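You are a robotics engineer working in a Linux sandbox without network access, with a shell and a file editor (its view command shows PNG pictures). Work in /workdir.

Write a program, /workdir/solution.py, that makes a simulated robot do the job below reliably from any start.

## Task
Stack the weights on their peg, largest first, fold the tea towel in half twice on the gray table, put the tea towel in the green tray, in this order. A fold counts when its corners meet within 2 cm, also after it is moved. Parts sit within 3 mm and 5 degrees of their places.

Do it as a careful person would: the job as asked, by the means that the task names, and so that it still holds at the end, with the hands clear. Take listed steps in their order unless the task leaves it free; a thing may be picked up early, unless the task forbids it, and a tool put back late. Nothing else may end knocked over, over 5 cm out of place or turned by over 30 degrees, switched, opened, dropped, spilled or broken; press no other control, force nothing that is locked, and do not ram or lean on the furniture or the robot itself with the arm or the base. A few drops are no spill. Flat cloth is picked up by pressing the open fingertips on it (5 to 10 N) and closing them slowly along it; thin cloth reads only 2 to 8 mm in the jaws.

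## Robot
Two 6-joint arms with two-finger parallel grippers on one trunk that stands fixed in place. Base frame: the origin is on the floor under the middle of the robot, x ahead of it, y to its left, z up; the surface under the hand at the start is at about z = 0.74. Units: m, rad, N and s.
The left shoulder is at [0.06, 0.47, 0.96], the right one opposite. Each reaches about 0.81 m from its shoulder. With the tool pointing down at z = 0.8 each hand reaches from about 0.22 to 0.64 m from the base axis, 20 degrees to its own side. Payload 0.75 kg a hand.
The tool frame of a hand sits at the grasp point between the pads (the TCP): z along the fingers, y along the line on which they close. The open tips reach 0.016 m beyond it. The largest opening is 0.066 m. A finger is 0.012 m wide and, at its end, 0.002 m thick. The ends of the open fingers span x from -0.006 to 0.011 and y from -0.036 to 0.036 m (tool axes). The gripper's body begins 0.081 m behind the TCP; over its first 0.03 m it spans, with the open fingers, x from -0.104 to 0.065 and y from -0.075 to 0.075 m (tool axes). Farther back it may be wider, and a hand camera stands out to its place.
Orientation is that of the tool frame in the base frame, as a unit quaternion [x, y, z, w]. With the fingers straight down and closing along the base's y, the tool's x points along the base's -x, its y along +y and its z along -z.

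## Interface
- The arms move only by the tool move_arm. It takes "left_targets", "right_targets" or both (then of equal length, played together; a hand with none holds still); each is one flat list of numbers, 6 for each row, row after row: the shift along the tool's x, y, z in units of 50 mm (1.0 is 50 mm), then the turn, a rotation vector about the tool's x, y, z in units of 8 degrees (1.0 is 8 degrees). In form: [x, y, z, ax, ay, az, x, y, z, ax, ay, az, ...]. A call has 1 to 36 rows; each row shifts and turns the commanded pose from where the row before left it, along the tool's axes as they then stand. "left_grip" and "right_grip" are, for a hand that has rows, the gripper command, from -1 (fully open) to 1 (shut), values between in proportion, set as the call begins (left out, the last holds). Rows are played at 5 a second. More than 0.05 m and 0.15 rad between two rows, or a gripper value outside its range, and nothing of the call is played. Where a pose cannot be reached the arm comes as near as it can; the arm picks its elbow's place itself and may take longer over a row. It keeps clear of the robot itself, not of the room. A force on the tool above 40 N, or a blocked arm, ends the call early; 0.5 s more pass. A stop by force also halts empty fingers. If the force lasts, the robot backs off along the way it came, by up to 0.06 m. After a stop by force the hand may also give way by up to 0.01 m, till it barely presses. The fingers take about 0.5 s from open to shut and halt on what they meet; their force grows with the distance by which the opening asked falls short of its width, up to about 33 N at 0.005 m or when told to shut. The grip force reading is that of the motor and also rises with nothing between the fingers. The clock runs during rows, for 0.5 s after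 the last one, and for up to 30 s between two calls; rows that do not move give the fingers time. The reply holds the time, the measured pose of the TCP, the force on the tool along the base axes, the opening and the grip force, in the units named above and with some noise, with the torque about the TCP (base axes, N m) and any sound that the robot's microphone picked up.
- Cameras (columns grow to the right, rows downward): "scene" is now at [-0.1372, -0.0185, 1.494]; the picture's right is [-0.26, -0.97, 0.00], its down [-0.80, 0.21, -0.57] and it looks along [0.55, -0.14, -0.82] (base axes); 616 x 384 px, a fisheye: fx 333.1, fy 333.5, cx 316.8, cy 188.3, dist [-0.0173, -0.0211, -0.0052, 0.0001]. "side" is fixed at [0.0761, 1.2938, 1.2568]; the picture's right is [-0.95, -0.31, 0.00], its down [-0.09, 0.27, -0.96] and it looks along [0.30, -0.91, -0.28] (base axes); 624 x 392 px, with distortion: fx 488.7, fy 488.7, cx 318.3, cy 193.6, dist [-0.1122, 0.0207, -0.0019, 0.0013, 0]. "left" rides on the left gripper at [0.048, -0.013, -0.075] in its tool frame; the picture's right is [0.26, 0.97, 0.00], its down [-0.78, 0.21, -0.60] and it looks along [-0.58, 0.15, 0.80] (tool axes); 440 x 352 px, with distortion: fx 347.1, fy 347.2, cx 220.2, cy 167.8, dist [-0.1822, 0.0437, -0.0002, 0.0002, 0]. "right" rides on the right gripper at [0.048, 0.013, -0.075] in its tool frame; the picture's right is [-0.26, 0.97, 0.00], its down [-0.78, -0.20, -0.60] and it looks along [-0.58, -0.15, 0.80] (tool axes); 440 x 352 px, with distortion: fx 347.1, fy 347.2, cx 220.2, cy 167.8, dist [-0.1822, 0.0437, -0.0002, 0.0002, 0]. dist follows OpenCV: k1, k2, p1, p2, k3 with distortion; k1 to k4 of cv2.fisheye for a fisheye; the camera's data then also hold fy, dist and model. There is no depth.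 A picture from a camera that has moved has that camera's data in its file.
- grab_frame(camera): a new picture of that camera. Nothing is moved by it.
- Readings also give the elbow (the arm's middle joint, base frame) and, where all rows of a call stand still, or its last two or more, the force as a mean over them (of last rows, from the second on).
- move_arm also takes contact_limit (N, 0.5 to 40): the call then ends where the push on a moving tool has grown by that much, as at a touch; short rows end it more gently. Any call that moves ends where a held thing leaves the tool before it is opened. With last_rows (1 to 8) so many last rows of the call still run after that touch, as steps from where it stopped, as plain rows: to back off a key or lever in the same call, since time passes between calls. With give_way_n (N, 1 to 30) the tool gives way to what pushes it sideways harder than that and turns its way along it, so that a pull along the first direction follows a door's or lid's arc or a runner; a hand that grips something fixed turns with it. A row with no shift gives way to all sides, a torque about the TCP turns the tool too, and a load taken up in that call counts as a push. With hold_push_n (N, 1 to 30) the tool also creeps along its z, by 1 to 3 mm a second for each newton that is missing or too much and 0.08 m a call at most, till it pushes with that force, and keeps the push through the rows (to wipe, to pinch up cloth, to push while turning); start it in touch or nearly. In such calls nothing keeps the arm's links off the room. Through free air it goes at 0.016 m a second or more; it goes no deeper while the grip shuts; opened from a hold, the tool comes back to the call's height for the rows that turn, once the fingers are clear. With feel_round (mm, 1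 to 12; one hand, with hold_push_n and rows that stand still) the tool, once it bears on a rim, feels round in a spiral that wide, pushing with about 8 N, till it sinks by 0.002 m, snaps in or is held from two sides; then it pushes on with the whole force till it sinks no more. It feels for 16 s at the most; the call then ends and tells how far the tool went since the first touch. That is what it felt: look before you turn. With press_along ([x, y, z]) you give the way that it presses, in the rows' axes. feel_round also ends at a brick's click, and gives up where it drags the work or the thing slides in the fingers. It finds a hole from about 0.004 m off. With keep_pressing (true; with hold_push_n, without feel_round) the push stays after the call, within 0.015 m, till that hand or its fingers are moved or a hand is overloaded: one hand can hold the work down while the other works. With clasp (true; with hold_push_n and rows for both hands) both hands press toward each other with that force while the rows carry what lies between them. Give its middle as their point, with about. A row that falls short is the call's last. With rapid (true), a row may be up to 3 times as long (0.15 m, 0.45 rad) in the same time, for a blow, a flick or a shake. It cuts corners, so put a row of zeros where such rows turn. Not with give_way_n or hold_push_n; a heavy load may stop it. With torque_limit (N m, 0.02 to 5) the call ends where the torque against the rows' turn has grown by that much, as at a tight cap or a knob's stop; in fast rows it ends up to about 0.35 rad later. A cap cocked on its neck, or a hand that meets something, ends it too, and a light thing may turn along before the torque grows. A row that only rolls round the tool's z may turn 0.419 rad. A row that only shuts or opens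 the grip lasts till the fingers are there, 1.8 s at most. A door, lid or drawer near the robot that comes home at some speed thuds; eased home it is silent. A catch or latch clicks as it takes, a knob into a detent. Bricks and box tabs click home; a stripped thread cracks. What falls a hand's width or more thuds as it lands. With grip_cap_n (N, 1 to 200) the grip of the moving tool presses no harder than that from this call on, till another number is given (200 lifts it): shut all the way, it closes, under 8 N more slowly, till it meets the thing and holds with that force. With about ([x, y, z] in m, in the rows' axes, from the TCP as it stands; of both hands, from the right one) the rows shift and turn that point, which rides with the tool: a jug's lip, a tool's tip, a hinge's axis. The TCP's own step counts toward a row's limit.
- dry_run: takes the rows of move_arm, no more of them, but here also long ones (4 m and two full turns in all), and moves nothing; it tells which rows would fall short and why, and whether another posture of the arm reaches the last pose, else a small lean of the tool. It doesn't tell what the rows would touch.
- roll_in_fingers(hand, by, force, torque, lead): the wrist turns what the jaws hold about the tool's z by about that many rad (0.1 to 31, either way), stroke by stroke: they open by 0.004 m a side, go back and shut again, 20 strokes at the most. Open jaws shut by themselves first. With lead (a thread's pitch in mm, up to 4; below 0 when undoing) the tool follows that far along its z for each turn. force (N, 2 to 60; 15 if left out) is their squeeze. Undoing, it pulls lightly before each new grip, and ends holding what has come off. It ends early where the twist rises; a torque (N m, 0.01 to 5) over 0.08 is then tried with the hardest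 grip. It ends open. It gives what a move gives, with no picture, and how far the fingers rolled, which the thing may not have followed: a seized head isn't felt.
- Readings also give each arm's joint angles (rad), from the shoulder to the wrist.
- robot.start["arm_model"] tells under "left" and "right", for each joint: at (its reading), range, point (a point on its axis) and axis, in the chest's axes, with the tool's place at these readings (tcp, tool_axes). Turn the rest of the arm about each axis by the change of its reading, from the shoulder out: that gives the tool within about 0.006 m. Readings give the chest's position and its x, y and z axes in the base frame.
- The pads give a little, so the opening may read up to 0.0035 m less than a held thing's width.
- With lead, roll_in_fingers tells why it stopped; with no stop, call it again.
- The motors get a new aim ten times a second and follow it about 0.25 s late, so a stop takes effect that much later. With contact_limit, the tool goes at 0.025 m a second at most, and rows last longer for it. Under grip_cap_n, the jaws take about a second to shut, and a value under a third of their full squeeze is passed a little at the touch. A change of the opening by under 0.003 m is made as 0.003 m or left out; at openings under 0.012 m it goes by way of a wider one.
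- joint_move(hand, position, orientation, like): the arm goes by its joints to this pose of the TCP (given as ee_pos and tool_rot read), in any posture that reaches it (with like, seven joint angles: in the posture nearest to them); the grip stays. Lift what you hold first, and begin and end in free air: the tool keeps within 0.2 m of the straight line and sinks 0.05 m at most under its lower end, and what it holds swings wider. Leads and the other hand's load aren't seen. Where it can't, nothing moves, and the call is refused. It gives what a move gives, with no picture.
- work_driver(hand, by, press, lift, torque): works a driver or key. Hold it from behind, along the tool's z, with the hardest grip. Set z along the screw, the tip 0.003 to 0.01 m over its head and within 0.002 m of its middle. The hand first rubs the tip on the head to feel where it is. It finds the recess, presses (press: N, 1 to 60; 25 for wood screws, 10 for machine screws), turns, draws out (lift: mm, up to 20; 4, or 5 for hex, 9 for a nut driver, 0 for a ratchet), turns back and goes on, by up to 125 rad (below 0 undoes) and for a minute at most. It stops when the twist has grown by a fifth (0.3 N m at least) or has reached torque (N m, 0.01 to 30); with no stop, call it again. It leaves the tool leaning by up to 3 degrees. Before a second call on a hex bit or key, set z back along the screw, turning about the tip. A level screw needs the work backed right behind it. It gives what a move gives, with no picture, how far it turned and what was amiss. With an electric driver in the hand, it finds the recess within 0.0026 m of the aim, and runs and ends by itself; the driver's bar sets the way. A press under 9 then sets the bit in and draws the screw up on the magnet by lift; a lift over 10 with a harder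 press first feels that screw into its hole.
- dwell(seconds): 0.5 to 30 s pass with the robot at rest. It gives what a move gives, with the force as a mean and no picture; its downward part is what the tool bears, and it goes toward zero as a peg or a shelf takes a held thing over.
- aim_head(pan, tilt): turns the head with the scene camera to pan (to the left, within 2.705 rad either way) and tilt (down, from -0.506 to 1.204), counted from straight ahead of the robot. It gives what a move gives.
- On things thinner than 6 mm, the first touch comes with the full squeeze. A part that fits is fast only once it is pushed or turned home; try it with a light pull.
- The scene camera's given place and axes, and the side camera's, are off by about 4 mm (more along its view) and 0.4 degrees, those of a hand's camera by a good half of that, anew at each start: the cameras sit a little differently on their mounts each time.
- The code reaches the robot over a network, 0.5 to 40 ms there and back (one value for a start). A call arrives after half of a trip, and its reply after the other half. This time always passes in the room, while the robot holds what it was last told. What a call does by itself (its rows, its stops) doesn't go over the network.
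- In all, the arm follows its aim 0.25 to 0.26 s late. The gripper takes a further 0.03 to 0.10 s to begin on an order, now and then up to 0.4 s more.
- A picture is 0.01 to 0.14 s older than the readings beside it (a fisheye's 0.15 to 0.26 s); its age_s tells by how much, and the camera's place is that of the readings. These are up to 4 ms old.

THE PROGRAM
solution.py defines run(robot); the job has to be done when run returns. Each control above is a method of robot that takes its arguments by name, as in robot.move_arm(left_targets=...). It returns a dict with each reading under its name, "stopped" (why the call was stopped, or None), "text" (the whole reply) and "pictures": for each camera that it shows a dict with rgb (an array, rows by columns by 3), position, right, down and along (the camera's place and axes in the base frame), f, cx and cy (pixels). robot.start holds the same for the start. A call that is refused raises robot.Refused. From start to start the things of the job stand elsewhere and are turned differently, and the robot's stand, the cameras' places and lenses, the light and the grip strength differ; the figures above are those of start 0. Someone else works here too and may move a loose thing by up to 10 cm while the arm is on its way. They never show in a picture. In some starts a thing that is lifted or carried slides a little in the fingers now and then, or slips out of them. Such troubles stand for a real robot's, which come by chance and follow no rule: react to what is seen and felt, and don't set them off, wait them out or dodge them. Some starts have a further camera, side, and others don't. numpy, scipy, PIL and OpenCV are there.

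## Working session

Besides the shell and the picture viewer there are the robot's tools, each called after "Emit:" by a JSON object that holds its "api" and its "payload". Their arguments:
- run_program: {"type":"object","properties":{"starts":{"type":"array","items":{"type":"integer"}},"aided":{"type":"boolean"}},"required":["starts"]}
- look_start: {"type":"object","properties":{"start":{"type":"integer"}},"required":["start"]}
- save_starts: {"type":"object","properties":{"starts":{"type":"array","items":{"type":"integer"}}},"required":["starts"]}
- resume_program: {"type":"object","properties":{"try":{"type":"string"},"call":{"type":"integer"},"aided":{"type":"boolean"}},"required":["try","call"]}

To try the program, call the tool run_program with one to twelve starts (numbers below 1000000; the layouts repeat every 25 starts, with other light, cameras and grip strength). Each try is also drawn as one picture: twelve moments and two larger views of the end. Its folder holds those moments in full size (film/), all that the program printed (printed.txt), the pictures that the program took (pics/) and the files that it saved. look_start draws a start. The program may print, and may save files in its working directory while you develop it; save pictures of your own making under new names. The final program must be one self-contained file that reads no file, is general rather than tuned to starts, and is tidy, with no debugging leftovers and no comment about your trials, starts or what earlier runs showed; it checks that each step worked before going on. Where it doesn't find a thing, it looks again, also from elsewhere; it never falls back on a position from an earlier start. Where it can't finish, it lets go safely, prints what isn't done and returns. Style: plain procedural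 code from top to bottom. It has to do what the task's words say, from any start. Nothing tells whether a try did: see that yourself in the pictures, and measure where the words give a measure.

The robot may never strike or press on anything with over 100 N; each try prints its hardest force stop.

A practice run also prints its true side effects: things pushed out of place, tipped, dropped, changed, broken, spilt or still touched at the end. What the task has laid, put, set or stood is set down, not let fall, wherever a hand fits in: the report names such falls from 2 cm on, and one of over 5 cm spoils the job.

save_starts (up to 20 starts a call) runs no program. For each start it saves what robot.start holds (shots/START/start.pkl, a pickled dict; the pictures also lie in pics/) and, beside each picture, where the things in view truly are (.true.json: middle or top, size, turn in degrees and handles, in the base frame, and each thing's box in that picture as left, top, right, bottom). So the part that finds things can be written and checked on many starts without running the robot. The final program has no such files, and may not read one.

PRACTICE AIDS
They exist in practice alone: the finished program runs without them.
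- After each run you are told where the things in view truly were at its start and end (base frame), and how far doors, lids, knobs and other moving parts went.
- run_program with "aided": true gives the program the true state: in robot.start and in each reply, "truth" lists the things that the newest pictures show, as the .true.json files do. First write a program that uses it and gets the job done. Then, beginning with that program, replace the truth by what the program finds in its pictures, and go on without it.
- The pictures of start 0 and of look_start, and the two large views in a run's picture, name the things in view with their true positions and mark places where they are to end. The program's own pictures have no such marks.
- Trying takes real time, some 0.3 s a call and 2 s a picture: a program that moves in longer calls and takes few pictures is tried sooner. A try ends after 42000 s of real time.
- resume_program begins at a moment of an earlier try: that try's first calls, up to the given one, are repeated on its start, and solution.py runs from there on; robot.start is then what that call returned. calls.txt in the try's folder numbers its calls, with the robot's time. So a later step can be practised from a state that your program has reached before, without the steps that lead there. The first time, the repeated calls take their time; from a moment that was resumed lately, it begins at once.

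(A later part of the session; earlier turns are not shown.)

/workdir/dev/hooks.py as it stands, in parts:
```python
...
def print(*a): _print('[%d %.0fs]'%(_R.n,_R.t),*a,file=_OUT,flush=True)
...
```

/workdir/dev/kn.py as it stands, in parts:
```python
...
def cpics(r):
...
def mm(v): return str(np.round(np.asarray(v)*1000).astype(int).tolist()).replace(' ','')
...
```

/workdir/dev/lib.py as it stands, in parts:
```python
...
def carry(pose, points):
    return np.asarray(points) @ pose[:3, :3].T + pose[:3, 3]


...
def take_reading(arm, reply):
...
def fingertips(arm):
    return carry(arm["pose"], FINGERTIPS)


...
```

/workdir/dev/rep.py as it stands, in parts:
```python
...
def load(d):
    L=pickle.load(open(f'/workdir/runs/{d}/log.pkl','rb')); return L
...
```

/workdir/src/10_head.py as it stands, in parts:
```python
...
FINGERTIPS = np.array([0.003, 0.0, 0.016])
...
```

```bash
cd /workdir && cat src/40_calib.py; cat dev/build.py; cat dev/hooks.py 2>/dev/null | head -120; ls dev exp
```

```text
# ---------------------------------------------------------------- calibration of arms and cameras

def finger_mask(picture):
    """The robot's own black parts in a picture, with a margin."""
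    rgb = cv2.GaussianBlur(picture["rgb"], (0, 0), 1.0).astype(np.float32)
    level = np.percentile(rgb.max(2), 90)
    dark = (rgb.max(2) < 0.33 * level) & (np.ptp(rgb, axis=2) < 0.3 * rgb.max(2) + 4)
    dark = cv2.morphologyEx(dark.astype(np.uint8), cv2.MORPH_OPEN, np.ones((3, 3)))
    _, labels, stats, _ = cv2.connectedComponentsWithStats(dark)
    return cv2.dilate(dark * (stats[labels, 4] > 2500), np.ones((7, 7))) > 0


def stripe_equations(pictures, towel, blur):
    """Normal equations for the shifts and turns of all cameras that make their views of the stripes agree."""
    cell = min(0.003, 0.75 * blur)
    extent = towel["half"] @ np.abs(towel["axes"]) + 2 * blur
    grid = table_grid(towel["middle"] - extent, towel["middle"] + extent, cell)
    inside = (np.abs((grid - towel["middle"]) @ towel["axes"].T) < towel["half"] + blur - 0.006).all(2)
    stride = max(1, int(1.5 * blur / cell))
    points = grid[::stride, ::stride].reshape(-1, 3)
    layers = []
    for picture in pictures:
        view = sample(picture["stripes"], project(picture, grid))
        view[~inside, 0] = 0
        green, seen = cv2.split(cv2.GaussianBlur(view, (0, 0), blur / cell))
        green /= np.maximum(seen, 0.1)
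        layers.append([part[::stride, ::stride].ravel() for part in (green, seen > 0.93, *np.gradient(green, cell))])
    green, seen, along_x, along_y = np.transpose(layers, (1, 0, 2))
    used = (seen.sum(0) >= 2) & ((green * seen).max(0) > 0.04)
    used &= (np.abs((points - towel["middle"]) @ towel["axes"].T) < towel["half"] - 0.012).all(1)
    green, seen, points = green[:, used], seen[:, used], points[used]
    miss = (green - (green * seen).sum(0) / seen.sum(0)) * seen
    blocks = []
    for k, picture in enumerate(pictures):
        ray = points - picture["pose"][:3, 3]
        gx, gy = along_x[k, used], along_y[k, used]
        slope = np.c_[gx, gy, -(gx * ray[:, 0] + gy * ray[:, 1]) / ray[:, 2]]
        blocks.append(-np.c_[slope, np.cross(ray, slope)] * seen[k][:, None])
    shared = np.hstack(blocks) / np.sqrt(seen.sum(0))[:, None]
    matrix = -shared.T @ shared
    for k, block in enumerate(blocks):
        matrix[6 * k:6 * k + 6, 6 * k:6 * k + 6] += block.T @ block
    noise = 8 * (miss ** 2).sum() / seen.sum()
    misfit = np.sqrt((miss ** 2).sum(1) / ((green ** 2 * seen).sum(1) + 1))
    return matrix / noise, -np.concatenate([block.T @ m for block, m in zip(blocks, miss)]) / noise, misfit


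def expected_pose(picture, arms, errors):
    if "q" not in picture:
        return reported_pose(picture)
    k = [arm["hand"] for arm in arms].index(picture["hand"])
    own = errors[14 * k:14 * k + 14]
    return true_pose(arms[k], picture["q"], own) @ camera_mount(arms[k], own)


def gap(a, b):
    return np.r_[a[:3, 3] - b[:3, 3], cv2.Rodrigues(a[:3, :3] @ b[:3, :3].T)[0].ravel()]


def fingertip_offset(arm, pictures):
    """How far the hand camera sits off its given place, judged by where it sees the corners of the open fingertips."""
    gray = cv2.GaussianBlur(np.percentile([p["rgb"].mean(2) for p in pictures], 65, axis=0).astype(np.float32), (0, 0), 0.7)
    corners, seen = FINGER_CORNER * [[1, -1, 1], [1, 1, 1]], []
    for corner in corners:
        guess, beyond = project(pictures[0], [corner, corner * [1, 0.98, 1] + [0.001, 0, 0.001]], arm["given_mount"])
        window = guess + np.stack(np.meshgrid(*[np.arange(-26, 26, 0.25)] * 2), -1)
        shade = sample(gray, window)
        finger = window[largest(shade < np.percentile(shade, [3, 85]).mean())]
        reach = finger @ unit(beyond - guess)
        seen.append(finger[reach > reach.max() - 0.5].mean(0))
    return least_squares(lambda by: (project(pictures[0], corners, shifted(arm["given_mount"], by)) - seen).ravel(),
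                         np.zeros(3), x_scale=0.001).x


def error_prior(arm, pictures):
    """Equations, scaled to unit noise, for what is known of an arm's errors before it has looked at the towel."""
    spread = np.r_[0.03, 0.02, 0.03, 0.06, 0.04, 0.06, [0.0002] * 3, [0.003] * 3, 0.005, 0.005]
    rows = [np.diag(1 / spread)] + [np.c_[forward(arm, p["q"])[1][:3], np.zeros((3, 8))] / 0.007 for p in pictures]
    values = np.zeros(sum(map(len, rows)))
    values[6:9] = fingertip_offset(arm, pictures) / spread[6:9]
    return np.vstack(rows), values


def stripe_crossings(picture):
    """Pixels of the small pale squares that the double stripes enclose where they cross."""
    green, free = cv2.split(picture["stripes"])
    count, labels, stats, middles = cv2.connectedComponentsWithStats((green < 0.5).astype(np.uint8), connectivity=4)
    found = []
    for k in range(1, count):
        x, y, wide, high, area = stats[k]
        if 8 < area < 900 and min(x, y) > 3 and x + wide < labels.shape[1] - 3 and y + high < labels.shape[0] - 3:
            size = np.ptp(on_level(picture, np.argwhere(labels == k)[:, ::-1], TABLE_Z), axis=0)[:2]
            if 0.003 < size.min() and size.max() < 0.013 and free[labels == k].all():
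                found.append(middles[k])
    return found


def rough_errors(arm, pictures, towel, rows, values):
    """A first estimate of an arm's errors: each crossing of the stripes has to lie in one place in all its pictures."""
    sightings = []
    for picture in pictures:
        for pixel in stripe_crossings(picture):
            place = towel["axes"] @ (on_level(picture, pixel, TABLE_Z)[0] - towel["middle"])
            if np.abs(np.abs(place) - towel["half"] + 0.045).max() < 0.08:
                sightings.append((picture["q"], rays(picture, pixel, np.eye(4))[0], (place > 0) @ [1, 2]))
    if len(sightings) < 8:
        raise Trouble("the hand cameras do not see the towel's stripes")
    corner = np.array([k for _, _, k in sightings])
    average = (corner[:, None] == corner) / np.bincount(corner)[corner]

    def misses(errors):
        poses = np.array([true_pose(arm, q, errors) @ camera_mount(arm, errors) for q, _, _ in sightings])
        ways = np.array([pose[:3, :3] @ ray for pose, (_, ray, _) in zip(poses, sightings)])
        places = poses[:, :2, 3] + ways[:, :2] * ((TABLE_Z + 0.002 - poses[:, 2, 3]) / ways[:, 2])[:, None]
        return np.r_[(places - average @ places).ravel() / 0.0015, rows @ errors - values]

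    return least_squares(misses, np.zeros(14), x_scale=0.01, loss="soft_l1", f_scale=2.0).x


def fit_errors(arms, pictures, towel):
    """Find the arms' joint offsets and all cameras' true poses from pictures of the flat towel. Returns their misfits."""
    for picture in pictures:
        free = ~finger_mask(picture)
        green = greenness(balanced(picture["rgb"]))
        green = np.clip((green - 0.04) / 0.27, 0, 1)
        picture["stripes"] = np.dstack([green * free, free]).astype(np.float32)
    own = [[p for p in pictures if p.get("hand") == arm["hand"]] for arm in arms]
    priors = [error_prior(arm, views) for arm, views in zip(arms, own)]
    errors = np.concatenate([rough_errors(arm, views, towel, *prior) for arm, views, prior in zip(arms, own, priors)])
    known, values = block_diag(*[rows for rows, _ in priors]), np.concatenate([values for _, values in priors])
    n = 6 * len(pictures)
    for picture in pictures:
        picture["pose"] = expected_pose(picture, arms, errors)
    for blur in (0.016, 0.016, 0.012, 0.008, 0.008, 0.005, 0.003, 0.003, 0.002, 0.002):
        matrix, vector = np.zeros((n + len(errors),) * 2), np.zeros(n + len(errors))
        towel = find_flat_towel(pictures[0]) or towel
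        matrix[:n, :n], vector[:n], misfit = stripe_equations(pictures, towel, blur)
        matrix[n:, n:], vector[n:] = known.T @ known, known.T @ (values - known @ errors)
        for k, picture in enumerate(pictures):
            expected = expected_pose(picture, arms, errors)
            rows = np.zeros((6, len(vector)))
            rows[:, 6 * k:6 * k + 6] = np.eye(6)
            rows[:, n:] = np.transpose([gap(expected, expected_pose(picture, arms, errors + step)) / 1e-4
                                        for step in 1e-4 * np.eye(len(errors))])
            slack = np.repeat([0.0004, 0.002] if "q" in picture else [0.005, 0.008], 3)
            matrix += rows.T @ (rows / slack[:, None] ** 2)
            vector += rows.T @ (gap(expected, picture["pose"]) / slack ** 2)
        step = np.linalg.solve(matrix, vector)
        errors = errors + step[n:]
        for picture, move in zip(pictures, step[:n].reshape(-1, 6)):
            picture["pose"] = frame(picture["pose"][:3, 3] + move[:3], turn(move[3:]) @ picture["pose"][:3, :3])
    for k, arm in enumerate(arms):
        arm["errors"] = errors[14 * k:14 * k + 14]
        arm["pose"] = true_pose(arm, arm["q"])
    return misfit


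def calibration_tour(robot, arms, towel):
    """Picture the towel's corners with both hands, from many sides."""
    views = [(-0.12, 0.17, 0.27, 0.0, -0.25, 0.0), (-0.11, 0.18, 0.15, -1.0, -0.35, 0.0), (-0.14, 0.21, 0.15, 0.0, 0.0, 0.35),
             (-0.12, 0.18, 0.15, 1.0, -0.1, 0.0), (-0.11, 0.17, 0.15, 2.2, -0.45, 0.0), (0.08, 0.19, 0.15, 2.4, -0.45, 0.0),
             (0.06, 0.17, 0.15, 1.4, -0.1, 0.0), (0.0, 0.17, 0.15, 0.5, 0.25, 0.0), (0.06, 0.2, 0.15, -0.9, -0.15, 0.0),
             (0.04, 0.18, 0.15, 0.0, 0.0, -0.35), (-0.03, 0.17, 0.27, 0.3, 0.0, 0.0)]
    pictures = []
    for ahead, aside, height, yaw, lean, roll in views:
        routes = []
        for arm, side in zip(arms, (1, -1)):
            place = towel["middle"] + [ahead, side * aside, height]
            facing = bearing(place - arm["shoulder"]) + side * yaw
            routes.append((arm, [drawn_in(arm, frame(place, turn(heading(facing) * roll * side) @ attitude(facing, lean)))]))
        travel(robot, routes, rest=2)
        pictures += [hand_picture(robot, arm) for arm in arms]
    return pictures


def head_error(picture, crossings, views):
    """The correction of the head camera's pose that makes it see the stripes cross where the hand cameras saw them."""
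    sightings = np.array([on_level(view, pixel, TABLE_Z + 0.002)[0] for view in views for pixel in stripe_crossings(view)])
    pixels, places = [], []
    for crossing in crossings:
        near = np.linalg.norm(sightings - on_level(picture, crossing, TABLE_Z + 0.002), axis=1) < 0.012
        if near.any():
            pixels.append(crossing)
            places.append(np.median(sightings[near], axis=0))
    print('head', len(places), mm(on_level(picture, pixels, TABLE_Z + 0.002) - places))  #D

    def misses(error):
        shown = project(picture, np.reshape(places, (-1, 3)), picture["pose"] @ frame(error[:3], turn(error[3:])))
        return np.r_[(shown.ravel() - np.ravel(pixels)) / 0.3, error[:3] / 0.005, error[3:] / 0.008]

    error = least_squares(misses, np.zeros(6), x_scale=0.01).x
    return np.linalg.inv(reported_pose(picture)) @ picture["pose"] @ frame(error[:3], turn(error[3:]))


def calibrate(robot, arms):
    """Measure the errors of arms and cameras on the flat towel. Returns the correction of the head camera's pose."""
    for pan, nod in ((0.0, 0.0), (0.0, 0.0), (0.12, -0.04), (-0.12, 0.04)):
        robot.aim_head(pan=pan, tilt=HEAD_TILT + nod)
        park(robot, arms)
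        before = scene_picture(robot, np.eye(4))
        towel, crossings = find_flat_towel(before), flat_towel_crossings(before)
        if crossings is None:
            continue
        views = calibration_tour(robot, arms, towel)
        park(robot, arms)
        after = flat_towel_crossings(scene_picture(robot, np.eye(4)))
        if after is None or np.median(np.linalg.norm(after - crossings, axis=2)) > 0.004:
            continue
        misfit = fit_errors(arms, [before] + views, towel)
        print('misfit', misfit.round(2))  #D
        if np.median(misfit) < 0.5:
            for arm in arms:
                arm["white"] = np.median([white_of(view["rgb"]) for view in views if view["hand"] == arm["hand"]], axis=0)
            return head_error(before, project(before, crossings.reshape(4, 3), reported_pose(before)), views)
    raise Trouble("the flat tea towel is not to be seen")
import sys,glob,os
os.chdir('/workdir')
parts=[open(f).read().strip('\n') for f in sorted(glob.glob('src/*.py'))]
lib='\n\n\n'.join(parts)+'\n'
open('dev/lib.py','w').write(lib+'\ndef note(*a,**k): pass\n')
if len(sys.argv)>1 and sys.argv[1]=='final':
    lib='\n'.join(l for l in lib.split('\n') if not l.rstrip().endswith('#D'))
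    open('solution.py','w').write(lib)
elif len(sys.argv)>1:
    extra=''.join('\n\n'+open(f).read() for f in sys.argv[1:] if f!='dev')
    open('solution.py','w').write(lib+extra+'\n\n'+open('dev/hooks.py').read())
# ---- dev hooks
import pickle as _pk, traceback as _tb, time as _time
_LOG=[]
_VARS={11:1,12:2,3:1,24:2,1:1,5:2,13:1,7:2,8:1,16:2,20:1,23:2}
_OUT=open('out.txt','w'); _print=print
def print(*a): _print('[%d %.0fs]'%(_R.n,_R.t),*a,file=_OUT,flush=True)
def note(tag,**kw):
    import copy
    _LOG.append(('note',tag,copy.deepcopy(kw)))
class _Rob:
    def __init__(s,r): s._r=r; s.start=r.start; s.Refused=r.Refused; s.n=0; s.t=0; s.truth={t['name']:t for t in r.start.get('truth',[])}
    def __getattr__(s,n):
        def f(**kw):
            r=getattr(s._r,n)(**kw); s.n+=1; s.last=r
            s.t=r.get('time_s',s.t)
            s.truth.update({t['name']:t for t in r.get('truth',[])})
            _LOG.append((n,kw,r))
            if r.get('stopped'): print('   [call %d stopped: %s]'%(s.n,r['stopped']))
            for k in r:
                if 'sound' in k or 'heard' in k or 'reach' in k: print('   [call %d %s: %s]'%(s.n,k,r[k]))
            return r
        return f
_run=run
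def run(robot):
    global _R,VAR
    _t={t['name']:t for t in robot.start.get('truth',[])}.get('blue pattern weight'); _L={0: [0.38, 0.424], 1: [0.6, 0.478], 2: [0.34, 0.391], 3: [0.366, 0.374], 4: [0.33, 0.34], 5: [0.335, 0.278], 6: [0.395, 0.423], 7: [0.425, 0.473], 8: [0.297, 0.421], 9: [0.456, 0.31], 10: [0.453, 0.34], 11: [0.549, 0.372], 12: [0.345, 0.386], 13: [0.484, 0.282], 14: [0.313, 0.407], 15: [0.32, 0.391], 16: [0.293, 0.385], 17: [0.281, 0.365], 18: [0.306, 0.373], 19: [0.326, 0.388], 20: [0.293, 0.388], 21: [0.299, 0.386], 22: [0.387, 0.432], 23: [0.285, 0.384], 24: [0.301, 0.292]}
    VAR=_VARS.get(min(_L,key=lambda s:np.abs(np.array(_L[s])-_t['centre'][:2]).sum()) if _t else -1,1)
    np.set_printoptions(suppress=True,linewidth=200,precision=4)
    _LOG.append(('start',{},robot.start)); t0=_time.time(); _R=_Rob(robot)
    print('VAR',VAR)
    try: _run(_R)
    except Exception: print(_tb.format_exc()); _print(_tb.format_exc()[-400:])
    _pk.dump(_LOG,open('log.pkl','wb'))
    print('real %.0f s, cpu %.0f s'%(_time.time()-t0,_time.process_time()))

def mm(v): return str(np.round(np.asarray(v)*1000).astype(int).tolist()).replace(' ','')
def report(robot,arms,tag,extra=None):
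    if 'tea towel' not in robot.truth: print('**',tag,[round(a['width']*1000,1) for a in arms],'' if extra is None else mm(extra)); return
    robot.grab_frame(camera='right'); robot.grab_frame(camera='scene')
    T=robot.truth['tea towel']; C=np.array(T['own_corners'])
    print('**',tag,'pairs',mm([C[0]-C[3],C[1]-C[2]]),'e',mm((C[0]+C[3]-C[1]-C[2])/2),'spread',mm(np.linalg.norm(C[:,None]-C,axis=2).max()),'at',mm((C[0]+C[3])[:2]/2),T['top_z'],T['lies_open'],[round(a['width']*1000,1) for a in arms],'' if extra is None else mm(extra))

def wreport(robot,arm,tag,kind,pose,stand=None):
    f=lambda v:str((np.asarray(v)*1000).round(1).tolist()).replace(' ','')
    note('w',what=tag,kind=kind,pose=pose,stand=stand,hand=arm['pose'])
    s=['##',tag,kind,'w%.1f'%(arm['width']*1000),'F',str(arm['force'].round().astype(int).tolist()).replace(' ','')]
    if tag in('held','over','at'): h=np.linalg.inv(arm['pose'])@pose; s+=['inhand',f(h[:3,3]),np.degrees(h[:2,2]).round(1)]
    if stand is not None: s+=['est',f((np.linalg.inv(stand)@pose)[:3,3])]
    if 'peg stand' in robot.truth:
        if tag in('over','in','seat','hover','set'): robot.grab_frame(camera='scene' if tag=='over' else 'left')
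        t=robot.truth.get('peg stand' if kind=='stand' else kind+' pattern weight')
        if t:
            s+=['err',f(carry(pose,[0,0,.046*(kind=='stand')])-t['centre']),'tilt %.0f/%d'%(np.degrees(np.arccos(pose[2,2])),t['tilt'])]
            if stand is not None: S=robot.truth['peg stand']; s+=['true',mm(np.array(t['centre'])-S['centre']+[0,0,.046]),S['tilt']]
    print(*s)
dev:
build.py
cal007.pkl
cfit.py
cross007.pkl
csum.py
ed.py
fake.py
geo.py
hooks.py
kn.py
layouts.py
lib.py
mkknown.py
mkresume.py
mont.py
pv.py
rep.py
res.sh
rv.py
show.py
t_board.py
t_body.py
t_cal.py
t_col.py
t_cr.py
t_e.py
t_f1.py
t_fit.py
t_fit2.py
t_fit3.py
t_fk2.py
t_ho.py
t_k.py
t_lay.py
t_moved.py
t_p.py
t_towel.py
t_tray.py
t_tray2.py
t_w.py
t_w2.py
tags.py
tg.py
truepose.py
wsum.py
zoom.py

exp:
cal1.py
cal2.py
cloth1.py
cloth10.py
cloth11.py
cloth12.py
cloth13.py
cloth14.py
cloth15.py
cloth2.py
cloth3.py
cloth4.py
cloth5.py
cloth6.py
cloth7.py
cloth8.py
cloth9.py
com2.py
com3.py
com4.py
com5.py
common.py
f1.py
h1.py
h2.py
h3.py
hyst.py
known.py
known2.py
res.py
w1.py
w2.py
w3.py
```

```bash
cd /workdir && grep -n "outside" src/*.py; cat dev/rep.py dev/ed.py dev/kn.py; cd dev; python3 wsum.py 037 90 | cut -c1-220 | head -60; python3 wsum.py 037 54 | cut -c1-220 | head -60
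```

```text
src/20_geom.py:73:    """Pixels of base-frame points; what the lens cannot see lands far outside the picture."""
src/20_geom.py:109:def sample(image, pixels, outside=0):
src/20_geom.py:111:    return cv2.remap(image, pixels[..., 0], pixels[..., 1], cv2.INTER_LINEAR, borderValue=(outside,) * 4)
src/35_scene.py:64:        outside = np.maximum(np.abs(offsets @ axis) - half[0], np.abs(offsets @ np.cross(UP, axis)) - half[1])
src/35_scene.py:65:        box = 2.0 * (outside < 0) - (outside < border)
src/35_scene.py:66:        score = allowed * cv2.filter2D(evidence, -1, box / (outside < 0).sum(), borderType=cv2.BORDER_CONSTANT)
import sys,pickle,types,glob
sys.path.insert(0,'/workdir/dev')
from lib import *
import lib
from mont import mont
np.set_printoptions(suppress=True,linewidth=200,precision=4)
def load(d):
    L=pickle.load(open(f'/workdir/runs/{d}/log.pkl','rb')); return L
def pics(L,arms=None):
    rob=types.SimpleNamespace(start=L[0][2])
    arms=arms or [make_arm(rob,h) for h in('left','right')]
    out=[];T={t['name']:t for t in L[0][2].get('truth',[])};c=0
    for n,kw,r in L[1:]:
        if n=='note': continue
        c+=1
        T={**T,**{t['name']:t for t in r.get('truth',[])}}
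        if 'left_ee_pos' in r: last=r
        if n=='grab_frame':
            rob.grab_frame=lambda camera:r
            if kw['camera'] in('scene','side'):
                p=dict(r['pictures'][kw['camera']]); p['pose']=reported_pose(p); p['hand']=kw['camera']
            else:
                a=arms[kw['camera']=='right']; take_reading(a,last); p=hand_picture(rob,a)
            p['T']=T; p['call']=c; out.append(p)
    return arms,out
def bgr(p): return cv2.cvtColor(p['rgb'] if isinstance(p,dict) else p,cv2.COLOR_RGB2BGR)
def dots(im,px,col=(0,255,0),s=1,r=12):
    for a in np.reshape(px,(-1,2)):
        if np.abs(a).max()<2000: cv2.circle(im,tuple((((a+.5)*s-.5)*16).astype(int)),r,col,-1,cv2.LINE_AA,4)
def sub(f,a,b):
    f='/workdir/'+f; s=open(f).read(); assert s.count(a)==1,(f,s.count(a),a); open(f,'w').write(s.replace(a,b))
def fn(f,name,new):
    "replace a whole top-level function"
    import re
    f='/workdir/'+f; s=open(f).read(); m=re.search(r'^def %s\(.*?(?=\n\n\n|\Z)'%name,s,re.S|re.M); assert m,(f,name)
    s=s[:m.start()]+new.strip('\n')+s[m.end():] if new else s[:m.start()]+s[m.end():].lstrip('\n')
    open(f,'w').write(s.rstrip('\n')+'\n')
from rep import *
exec(open('/workdir/exp/known.py').read())
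GAUGE={0:(2,-2.7),2:(-1.6,-.7),5:(9.6,-3.9),7:(1.4,0),8:(1.9,-.3),9:(-.2,-3.9),10:(-6.4,-.5),13:(0,-1.5),15:(.3,-2.9),24:(-.8,-2.1)}
def kpics(r):
    L=load(r); rob=types.SimpleNamespace(start=L[0][2]); arms=[make_arm(rob,h) for h in('left','right')]
    s,SP=known_start(rob,arms); arms,P=pics(L,arms)
    for p in P:
        if p['hand']=='scene': p['pose']=SP
    return arms,P,np.r_[GAUGE[s],0]/1000
def cpics(r):
    "pictures of a run with its own calibration (or the stored one); also tags -> (call, towel truth, right arm pose)"
    import re,copy
    L=load(r); rob=types.SimpleNamespace(start=L[0][2]); arms=[make_arm(rob,h) for h in('left','right')]
    cal=[x for n,k,x in L if n=='note' and k=='cal']; lib.print=lambda *a:0
    if cal:
        for a,b in zip(arms,cal[-1]['arms']): a['errors']=b['errors']; a['white']=b['white']
        arms,P=pics(L,arms)
        for p in P:
            if p['hand']=='scene': p['pose']=p['pose']@cal[-1]['head']
    else: arms,P,_=kpics(r)
    C=[x for x in L[1:] if x[0]!='note']; tags={}
    for l in open(f'/workdir/runs/{r}/out.txt'):
        m=re.match(r'\[(\d+) \S+ \*\* (\S+)',l)
        if m:
            n=int(m[1]); T=[t for _,_,x in C[:n] for t in x.get('truth',[]) if t['name']=='tea towel']; last=[x for _,_,x in C[:n] if 'left_ee_pos' in x][-1]
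            for a in arms: take_reading(a,last)
            tags[m[2]]=dict(call=n,C=np.array(T[-1]['own_corners']) if T else None,T=T[-1] if T else None,arms=copy.deepcopy(arms),**{h:([p for p in P if p['hand']==h and n-4<p['call']<=n] or [None])[-1] for h in('left','right','scene')})
    return arms,P,tags
def mm(v): return str(np.round(np.asarray(v)*1000).astype(int).tolist()).replace(' ','')
lib.mm=mm
== 037_start90
48 peg[0,0,0]t10 moved
66 peg[-1,37,1]t0 blu[0,0,2]p7 STOP@81(d): the held thing left the tool; )
95 peg[0,37,1]t0 blu[2,0,0]p8 in[2,0,83] seat[2,0,19]
131 peg[3,36,1]t1 ora[-1,0,1]p10 in[-1,0,85] seat[0,0,34]
165 peg[4,36,1]t1 pur[-2,0,2]p3 in[-1,0,84] seat[-1,0,47]
201 peg[4,36,1]t1 yel[1,0,1]p10 in[0,1,85] seat[-1,1,62]
239 peg[3,37,1]t1 STOP@254(d): the force on the tool passed i)
264 peg[7,37,1]t1 red[-1,0,2]p1 in[1,0,84] seat[-1,0,74]
305 peg[8,37,2]t2
== 037_start54
48 peg[0,0,0]t0 blu[1,0,1]p11 SLID[1,0,5,-12,-20,2] in[0,0,83] seat[-1,1,20]
83 peg[-1,0,0]t1 ora[1,1,2]p13 in[0,0,85] seat[-2,1,32]
122 peg[-3,1,0]t0 pur[-1,1,3]p13 SLID[2,0,-2,-5,-45,1] in[0,0,83] seat[0,0,49]
162 peg[-2,1,0]t1 STOP@173(d): the held thing left the tool; )
183 peg[-2,1,1]t1 yel[-1,0,2]p10 in[0,-1,85] seat[0,-1,62]
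225 peg[-3,1,0]t1
240 peg[-2,1,0]t1 red[-2,0,3]p9 STOP@262(d): the held thing left the tool; )
276 peg[-1,1,0]t2 red[1,0,2]p10 in[0,-1,86] seat[2,-1,78]
325 peg[-1,-1,0]t2
```

```bash
cd /workdir && awk -F'[][ ]' '$2>=236 && $2<=270' runs/037_start90/out.txt | cut -c1-220; sed -n 245,260p runs/037_start90/calls.txt | cut -c1-250; echo; awk -F'[][ ]' '$2>=222 && $2<=280' runs/037_start54/out.txt | cut -c1-220
```

```text
[239 324s] fit [0.94] [ 0.6 -0.   0.8] [-0.3 -0.7]
[239 324s] ## peg stand w66.0 F [3,-2,0] err [1.8,-1.1,-0.0] tilt 1/0
[244 330s] fit [0.93 0.99 0.53] [-3.6  1.4  1. ] [-3.5  4.2]
[244 330s] ## seen red w66.0 F [-3,1,0] err [1.4,-1.6,-1.0] tilt 5/0
[244 330s] grasp red 9 0.35 0.15
[246 335s] fit [1.   0.99 1.  ] [-0.2 -0.4 -0.9] [-0.9  2.6]
[246 335s] ## ready red w66.0 F [1,-1,2] err [1.2,-2.0,-1.9] tilt 3/0
[253 343s] ## at red w46.6 F [-3,9,33] inhand [3.0,-0.0,11.3] [-9.1  3. ] err [2.7,-1.9,0.2] tilt 3/0
[254 343s]    [call 254 stopped: stopped in row 1 (left hand): the force on the tool passed its limit at 56 N (the readings are from after the stop); the commanded pose is now the measured one]
[260 353s] fit [0.87 0.85 0.48] [-2.2  2.  -0.6] [-1.7 -0. ]
[260 353s] ## seen yellow w66.0 F [-5,2,0] err [1.6,-1.3,-0.6] tilt 2/0
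[264 359s] fit [0.98] [ 2.4 -0.1  0.7] [-0.9 -1. ]
[264 359s] ## peg stand w66.0 F [0,0,1] err [2.5,-0.4,0.1] tilt 1/0
[268 364s] fit [0.97 0.95 0.56] [-2.5  0.6 -0.2] [-3.8  4.4]
[268 364s] ## seen red w66.0 F [-3,2,0] err [2.0,-2.0,-1.2] tilt 6/0
[268 364s] grasp red 34 0.36 0.15
[270 372s] fit [0.98 1.   1.  ] [-0.1 -0.5  1. ] [-0.4 -1.3]
[270 372s] ## ready red w66.0 F [0,-1,1] err [1.9,-2.4,-0.2] tilt 1/0
245 334.8 s move_arm
246 334.8 s grab_frame
247 336.2 s move_arm
248 337.1 s move_arm
249 338.1 s move_arm
250 339.0 s move_arm
251 340.8 s move_arm
252 341.8 s move_arm
253 342.7 s move_arm
254 343.4 s move_arm
255 344.1 s move_arm
256 345.7 s move_arm
257 350.3 s move_arm
258 350.3 s grab_frame
259 352.9 s move_arm
260 352.9 s grab_frame

[225 283s] fit [0.96] [0.8 0.3 1. ] [-0.5 -0.1]
[225 283s] ## peg stand w65.9 F [0,0,-2] err [3.6,0.4,0.4] tilt 1/0
[229 288s] fit [0.99 0.99 0.97] [-0.8  1.2  0.7] [-3.4  0.2]
[229 288s] ## seen red w65.9 F [-6,1,0] err [3.2,0.2,-1.3] tilt 3/0
[229 288s] grasp red 18 0.03 0.19
[231 291s] fit [0.12 0.14 0.31] [-2.6  2.1 -0.8] [-3.   0.6]
[236 297s] fit [0.89 0.87 0.6 ] [-3.4 -0.2 -1.4] [-1.6  0.7]
[236 297s] ## seen yellow w65.9 F [0,0,2] err [3.1,0.3,-1.0] tilt 2/0
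[240 303s] fit [0.98] [2.2 0.4 1.5] [-1.1 -0.2]
[240 303s] ## peg stand w65.9 F [1,0,1] err [4.0,0.6,0.6] tilt 1/0
[244 308s] fit [0.97 0.93 0.85] [-0.3  1.7  0.6] [-5.   1.1]
[248 314s] fit [0.93 0.97 1.  ] [-2.2  1.5  0.9] [-3.1  1.6]
[248 314s] ## seen red w65.9 F [-4,1,0] err [3.0,-0.3,-0.3] tilt 4/0
[248 314s] grasp red 16 0.03 0.17
[250 317s] fit [0.98 1.   1.  ] [ 0.1  0.6 -0.2] [-2.5  0.8]
[250 317s] ## ready red w65.9 F [1,0,1] err [3.2,0.2,-0.5] tilt 3/0
[258 326s] ## at red w45.9 F [-4,1,1] inhand [3.0,0.0,11.3] [-10.6  -0.3] err [2.1,0.6,-0.2] tilt 2/0
[261 328s] fit [0.78 0.74 1.  ] [ 1.8 -0.4 -1.7] [-3.7  0.6]
[261 328s] ## held red w28.6 F [4,-2,-3] inhand [1.2,0.4,13.9] [-9.4 -1.1] err [4.8,-0.3,-3.1] tilt 4/1
[262 331s]    [call 262 stopped: stopped in row 7 (left hand): the held thing left the tool; the commanded pose is now the measured one]
[272 344s] fit [0.83 0.85 0.55] [-1.6  1.7 -1.2] [-1.4  0.5]
[272 344s] ## seen yellow w65.9 F [-6,1,0] err [3.1,0.2,-0.6] tilt 1/0
[276 349s] fit [0.93] [2.3 0.2 1.1] [-1.6 -0. ]
[276 349s] ## peg stand w65.9 F [3,0,1] err [4.3,0.6,0.4] tilt 2/0
```

```bash
cd /workdir/dev && cat > t_x.py <<'EOF'
from kn import *
r=sys.argv[1]; a,b=map(int,sys.argv[2:4])
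arms,P,tags=cpics(r); L=load(r); C=[x for x in L[1:] if x[0]!='note']
T={}
for n,(name,kw,x) in enumerate(C,1):
    T.update({t['name']:t for t in x.get('truth',[])})
    if a<=n<=b and 'left_ee_pos' in x:
        A=arms[0]; take_reading(A,x)
        tips=[carry(A['pose'],FINGERTIPS+[dx,s*A['width']/2,0]) for s in(1,-1) for dx in(-.009,.008)]
        print(n,name,mm(fingertips(A)),'tipz',(np.array(tips)[:,2]*1000).round(1),'F',A['force'],'w',A['width'],x['stopped'])
for k,t in T.items():
    if 'weight' in k or 'stand' in k or 'board' in k: print(k,t['centre'],t.get('tilt'),t.get('size'))
EOF
python3 t_x.py 037_start90 246 256
```

```text
247 move_arm [303,255,768] tipz [772.  768.6 768.2 764.9] F [-2.5  1.7  1.5] w 0.0461 None
248 move_arm [303,254,768] tipz [771.9 768.5 768.2 764.8] F [-1.9  0.   2.5] w 0.0461 None
249 move_arm [302,256,768] tipz [771.1 767.7 768.  764.6] F [-1.3  1.3  0. ] w 0.0461 None
250 move_arm [300,255,768] tipz [770.8 767.4 767.9 764.5] F [-1.3  1.8  0.7] w 0.0461 None
251 move_arm [303,255,752] tipz [755.6 752.3 751.8 748.5] F [-0.1  1.5  8.4] w 0.0462 None
252 move_arm [303,254,752] tipz [755.5 752.2 751.5 748.2] F [-1.1  4.7 21.9] w 0.0461 None
253 move_arm [304,254,752] tipz [755.5 752.2 751.3 748. ] F [-3.3  9.1 32.6] w 0.0466 None
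254 move_arm [304,252,752] tipz [755.8 752.5 751.8 748.5] F [-0.2 -2.1  2.7] w 0.0423 stopped in row 1 (left hand): the force on the tool passed its limit at 56 N (the readings are from after the stop); the commanded pose is now the measured one
255 move_arm [303,253,752] tipz [756.  752.7 752.  748.7] F [ 0.9 -0.8  0.7] w 0.0464 None
256 move_arm [301,255,862] tipz [865.6 862.1 861.8 858.3] F [-0.3  0.  -3.4] w 0.0464 None
peg stand [0.546, 0.275, 0.795] 0 [0.08, 0.08, 0.092]
blue pattern weight [0.545, 0.276, 0.768] 0 [0.058, 0.055, 0.014]
orange pattern weight [0.547, 0.275, 0.782] 0 [0.051, 0.048, 0.014]
purple pattern weight [0.546, 0.276, 0.796] 0 [0.044, 0.042, 0.014]
yellow pattern weight [0.545, 0.276, 0.81] 0 [0.037, 0.035, 0.014]
red pattern weight [0.545, 0.275, 0.824] 0 [0.03, 0.029, 0.014]
weights board [0.422, 0.342, 0.744] 0 [0.19, 0.3, 0.009]
```

```bash
cd /workdir && grep -h "## at " runs/03[0-7]*/out.txt runs/02[5-9]*/out.txt | sed -E 's/.*## at (\w+) .* F \[[-0-9]+,[-0-9]+,([-0-9]+)\].*/\2/' | sort -n | uniq -c | tr '\n' ';'; echo; grep -h "## seen" runs/03[0-7]*/out.txt | sed -E 's/.*## seen (\w+) .*tilt ([0-9]+)\/([0-9]+).*/\1 \2 \3/' | awk '{ if ($3<=1) a[$1" "$2]++; else b[$1" "$2"/"$3]++ } END {for (k in a) printf "%s:%d\n",k,a[k]; for (k in b) printf "T %s:%d\n",k,b[k]}' | sort -V | tr '\n' ';'; echo; grep -h "passed its limit" runs/0[23]*/out.txt | sed -E 's/.*at ([0-9]+) N.*/\1/' | sort -n | tr '\n' ' '
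```

```text
      2 -3;     11 -2;     11 -1;     19 0;     97 1;    122 2;     30 3;     21 4;      5 5;      7 6;      6 7;      6 8;      1 9;      1 10;      2 11;      2 12;      1 13;      2 14;      1 19;      1 33;
T blue 7/8:1;T blue 12/12:1;T blue 13/12:5;T blue 14/12:1;T blue 14/16:1;T blue 15/14:2;T blue 16/14:1;T blue 18/16:1;T blue 20/16:1;T orange 7/8:1;T orange 9/11:1;T orange 10/11:1;T orange 11/11:2;T orange 13/15:1;T orange 14/15:2;T orange 15/16:3;T orange 16/13:2;T orange 16/16:3;T purple 7/8:1;T purple 15/19:1;T purple 16/16:2;T purple 17/16:2;T purple 17/19:1;T purple 17/20:1;T purple 18/18:1;T purple 18/20:2;T purple 19/19:2;T purple 19/20:1;T purple 22/21:1;T purple 24/21:1;T red 6/3:1;T red 16/17:2;T red 21/23:2;T red 23/24:1;T red 26/28:1;T red 26/29:1;T red 27/29:3;T red 28/30:1;T red 30/24:1;T stand 8/7:1;T stand 8/8:2;T stand 9/9:1;T stand 10/9:3;T stand 10/10:2;T stand 11/10:2;T stand 11/11:6;T stand 12/12:4;T stand 13/12:2;T stand 13/13:2;T yellow 7/8:1;T yellow 13/8:1;T yellow 14/14:2;T yellow 15/16:2;T yellow 17/19:1;T yellow 18/20:3;T yellow 19/16:1;T yellow 20/16:1;T yellow 24/25:1;T yellow 25/27:1;T yellow 26/27:6;T yellow 27/26:1;T yellow 27/27:3;T yellow 28/27:2;blue 0:1;blue 1:47;blue 2:35;blue 3:2;orange 0:2;orange 1:38;orange 2:31;orange 3:16;orange 4:2;purple 1:41;purple 2:26;purple 3:25;purple 4:5;red 1:9;red 2:30;red 3:15;red 4:22;red 5:6;red 6:2;stand 0:48;stand 1:12;yellow 1:17;yellow 2:34;yellow 3:26;yellow 4:11;
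40 44 49 50 56 63 
```

```bash
cd /workdir && grep -n "left the tool" -B3 -A1 runs/0[23]*_start*/out.txt | grep -E "held |left the tool|sound|heard" | cut -c1-230 | head -70
```

```text
runs/022_start8/out.txt:24:[92 95s]    [call 92 stopped: stopped in row 1 (right hand): the held thing left the tool; the commanded pose is now the measured one]
runs/023_start13/out.txt:4:[13 20s]    [call 13 stopped: stopped in row 4 (right hand): the held thing left the tool; the commanded pose is now the measured one]
runs/023_start15/out.txt:4:[14 21s]    [call 14 stopped: stopped in row 4 (left hand): the held thing left the tool; the commanded pose is now the measured one]
runs/026_start2/out.txt:25:[44 68s]    [call 44 stopped: stopped in row 5 (left hand): the held thing left the tool; the commanded pose is now the measured one]
runs/026_start8/out.txt-26-[46 68s] ## held blue w55.2 F [2,0,-6] inhand [2.5,0.3,11.2] [-16.2   3. ] err [4.2,1.7,0.4] tilt 16/17
runs/026_start8/out.txt:27:[47 71s]    [call 47 stopped: stopped in row 5 (left hand): the held thing left the tool; the commanded pose is now the measured one]
runs/026_start8/out.txt-40-[72 111s] ## held blue w54.6 F [4,-2,1] inhand [3.2,0.1,24.8] [-15.6  -0.8] err [4.3,1.0,1.2] tilt 13/13
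runs/026_start8/out.txt:41:[73 113s]    [call 73 stopped: stopped in row 5 (left hand): the held thing left the tool; the commanded pose is now the measured one]
runs/027_start0/out.txt:28:[78 97s]    [call 78 stopped: stopped in row 5 (left hand): the held thing left the tool; the commanded pose is now the measured one]
runs/027_start0/out.txt:40:[116 142s]    [call 116 stopped: stopped in row 4 (left hand): the held thing left the tool; the commanded pose is now the measured one]
runs/029_start12/out.txt:129:[287 380s]    [call 287 stopped: stopped in row 1 (left hand): the held thing left the tool; the commanded pose is now the measured one]
runs/029_start14/out.txt-109-[250 326s] ## held red w29.0 F [0,-1,-3] inhand [1.3,0.5,13.2] [-12.4  -1.9] err [-1.5,0.8,-4.3] tilt 26/29
runs/029_start14/out.txt:110:[251 330s]    [call 251 stopped: stopped in row 13 (left hand): the held thing left the tool; the commanded pose is now the measured one]
runs/029_start14/out.txt-122-[279 370s] ## held red w28.1 F [0,-2,-2] inhand [3.2,0.5,12.6] [-5.4 -0.5] err [-1.5,1.4,-3.3] tilt 30/28
runs/029_start14/out.txt:123:[280 375s]    [call 280 stopped: stopped in row 17 (left hand): the held thing left the tool; the commanded pose is now the measured one]
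runs/029_start18/out.txt-48-[119 157s] ## held orange w49.0 F [4,-2,-5] inhand [0.1,0.5,12.7] [-8.4 -0.4] err [1.0,-1.3,-0.6] tilt 2/1
runs/029_start18/out.txt:49:[120 159s]    [call 120 stopped: stopped in row 5 (left hand): the held thing left the tool; the commanded pose is now the measured one]
runs/029_start18/out.txt-107-[262 353s] ## held purple w42.7 F [0,0,-5] inhand [4.1,0.4,13.9] [-10.4   1.3] err [0.5,-1.1,-1.5] tilt 16/17
runs/029_start18/out.txt:108:[263 355s]    [call 263 stopped: stopped in row 5 (left hand): the held thing left the tool; the commanded pose is now the measured one]
runs/029_start4/out.txt-58-[132 176s] ## held purple w43.2 F [0,0,-4] inhand [2.1,1.3,12.1] [-12.7   4. ] err [4.3,1.2,0.7] tilt 3/1
runs/029_start4/out.txt:59:[133 179s]    [call 133 stopped: stopped in row 8 (left hand): the held thing left the tool; the commanded pose is now the measured one]
runs/029_start4/out.txt-60-[133 179s]    [call 133 heard: thud]
runs/029_start6/out.txt-65-[151 203s] ## held purple w43.2 F [1,-1,-4] inhand [-0.2,1.0,13.9] [-27.3   1.6] err [3.5,-2.1,-2.0] tilt 21/21
runs/029_start6/out.txt:66:[152 207s]    [call 152 stopped: stopped in row 15 (left hand): the held thing left the tool; the commanded pose is now the measured one]
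runs/029_start6/out.txt-67-[152 207s]    [call 152 heard: thud]
runs/030_start45/out.txt-93-[206 288s] ## held yellow w35.5 F [0,-1,-4] inhand [1.6,-0.2,12.2] [-9.5 -1.6] err [3.7,-1.1,-1.0] tilt 2/0
runs/030_start45/out.txt:94:[207 292s]    [call 207 stopped: stopped in row 10 (left hand): the held thing left the tool; the commanded pose is now the measured one]
runs/030_start45/out.txt-95-[207 292s]    [call 207 heard: thud]
runs/030_start49/out.txt-100-[229 309s] ## held red w29.0 F [5,-3,-3] inhand [3.6,0.9,13.9] [-22.4   2.4] err [3.0,0.2,-1.1] tilt 2/1
runs/030_start49/out.txt:101:[230 313s]    [call 230 stopped: stopped in row 11 (left hand): the held thing left the tool; the commanded pose is now the measured one]
runs/033_start48/out.txt-49-[115 154s] ## held orange w50.0 F [0,0,-5] inhand [4.3,0.2,12.6] [-8.   1.5] err [-0.5,0.6,-3.7] tilt 1/1
runs/033_start48/out.txt:50:[116 156s]    [call 116 stopped: stopped in row 7 (left hand): the held thing left the tool; the commanded pose is now the measured one]
runs/033_start48/out.txt-51-[116 156s]    [call 116 heard: thud]
runs/037_start50/out.txt-66-[150 199s] ## held purple w42.1 F [0,0,-4] inhand [2.0,0.8,13.0] [-20.2   2.8] err [3.3,-1.7,-2.2] tilt 19/20
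runs/037_start50/out.txt:67:[151 204s]    [call 151 stopped: stopped in row 17 (left hand): the held thing left the tool; the commanded pose is now the measured one]
runs/037_start50/out.txt-68-[151 204s]    [call 151 heard: thud]
runs/037_start50/out.txt-114-[257 338s] ## held red w28.3 F [6,0,-3] inhand [3.7,0.0,12.7] [-9.3  0.3] err [5.6,-2.8,-2.5] tilt 2/0
runs/037_start50/out.txt:115:[258 341s]    [call 258 stopped: stopped in row 7 (left hand): the held thing left the tool; the commanded pose is now the measured one]
runs/037_start50/out.txt-116-[258 341s]    [call 258 heard: thud]
runs/037_start54/out.txt:77:[173 223s]    [call 173 stopped: stopped in row 5 (left hand): the held thing left the tool; the commanded pose is now the measured one]
runs/037_start54/out.txt-115-[261 328s] ## held red w28.6 F [4,-2,-3] inhand [1.2,0.4,13.9] [-9.4 -1.1] err [4.8,-0.3,-3.1] tilt 4/1
runs/037_start54/out.txt:116:[262 331s]    [call 262 stopped: stopped in row 7 (left hand): the held thing left the tool; the commanded pose is now the measured one]
runs/037_start60/out.txt-83-[185 251s] ## held yellow w34.7 F [-1,0,-4] inhand [1.7,-0.2,14.4] [-16.5   0. ] err [-5.6,1.7,-3.8] tilt 14/17
runs/037_start60/out.txt:84:[186 253s]    [call 186 stopped: stopped in row 5 (left hand): the held thing left the tool; the commanded pose is now the measured one]
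runs/037_start60/out.txt-116-[261 350s] ## held red w28.9 F [3,0,-3] inhand [4.3,-0.3,12.4] [-10.4   1.6] err [-5.9,1.6,-4.4] tilt 25/29
runs/037_start60/out.txt:117:[262 352s]    [call 262 stopped: stopped in row 6 (left hand): the held thing left the tool; the commanded pose is now the measured one]
runs/037_start60/out.txt-118-[262 352s]    [call 262 heard: thud, thud]
runs/037_start90/out.txt-32-[80 110s] ## held blue w54.7 F [1,0,-6] inhand [2.7,0.1,12.8] [-7.4 -1. ] err [0.8,-0.8,-2.0] tilt 2/1
runs/037_start90/out.txt:33:[81 112s]    [call 81 stopped: stopped in row 4 (left hand): the held thing left the tool; the commanded pose is now the measured one]
```

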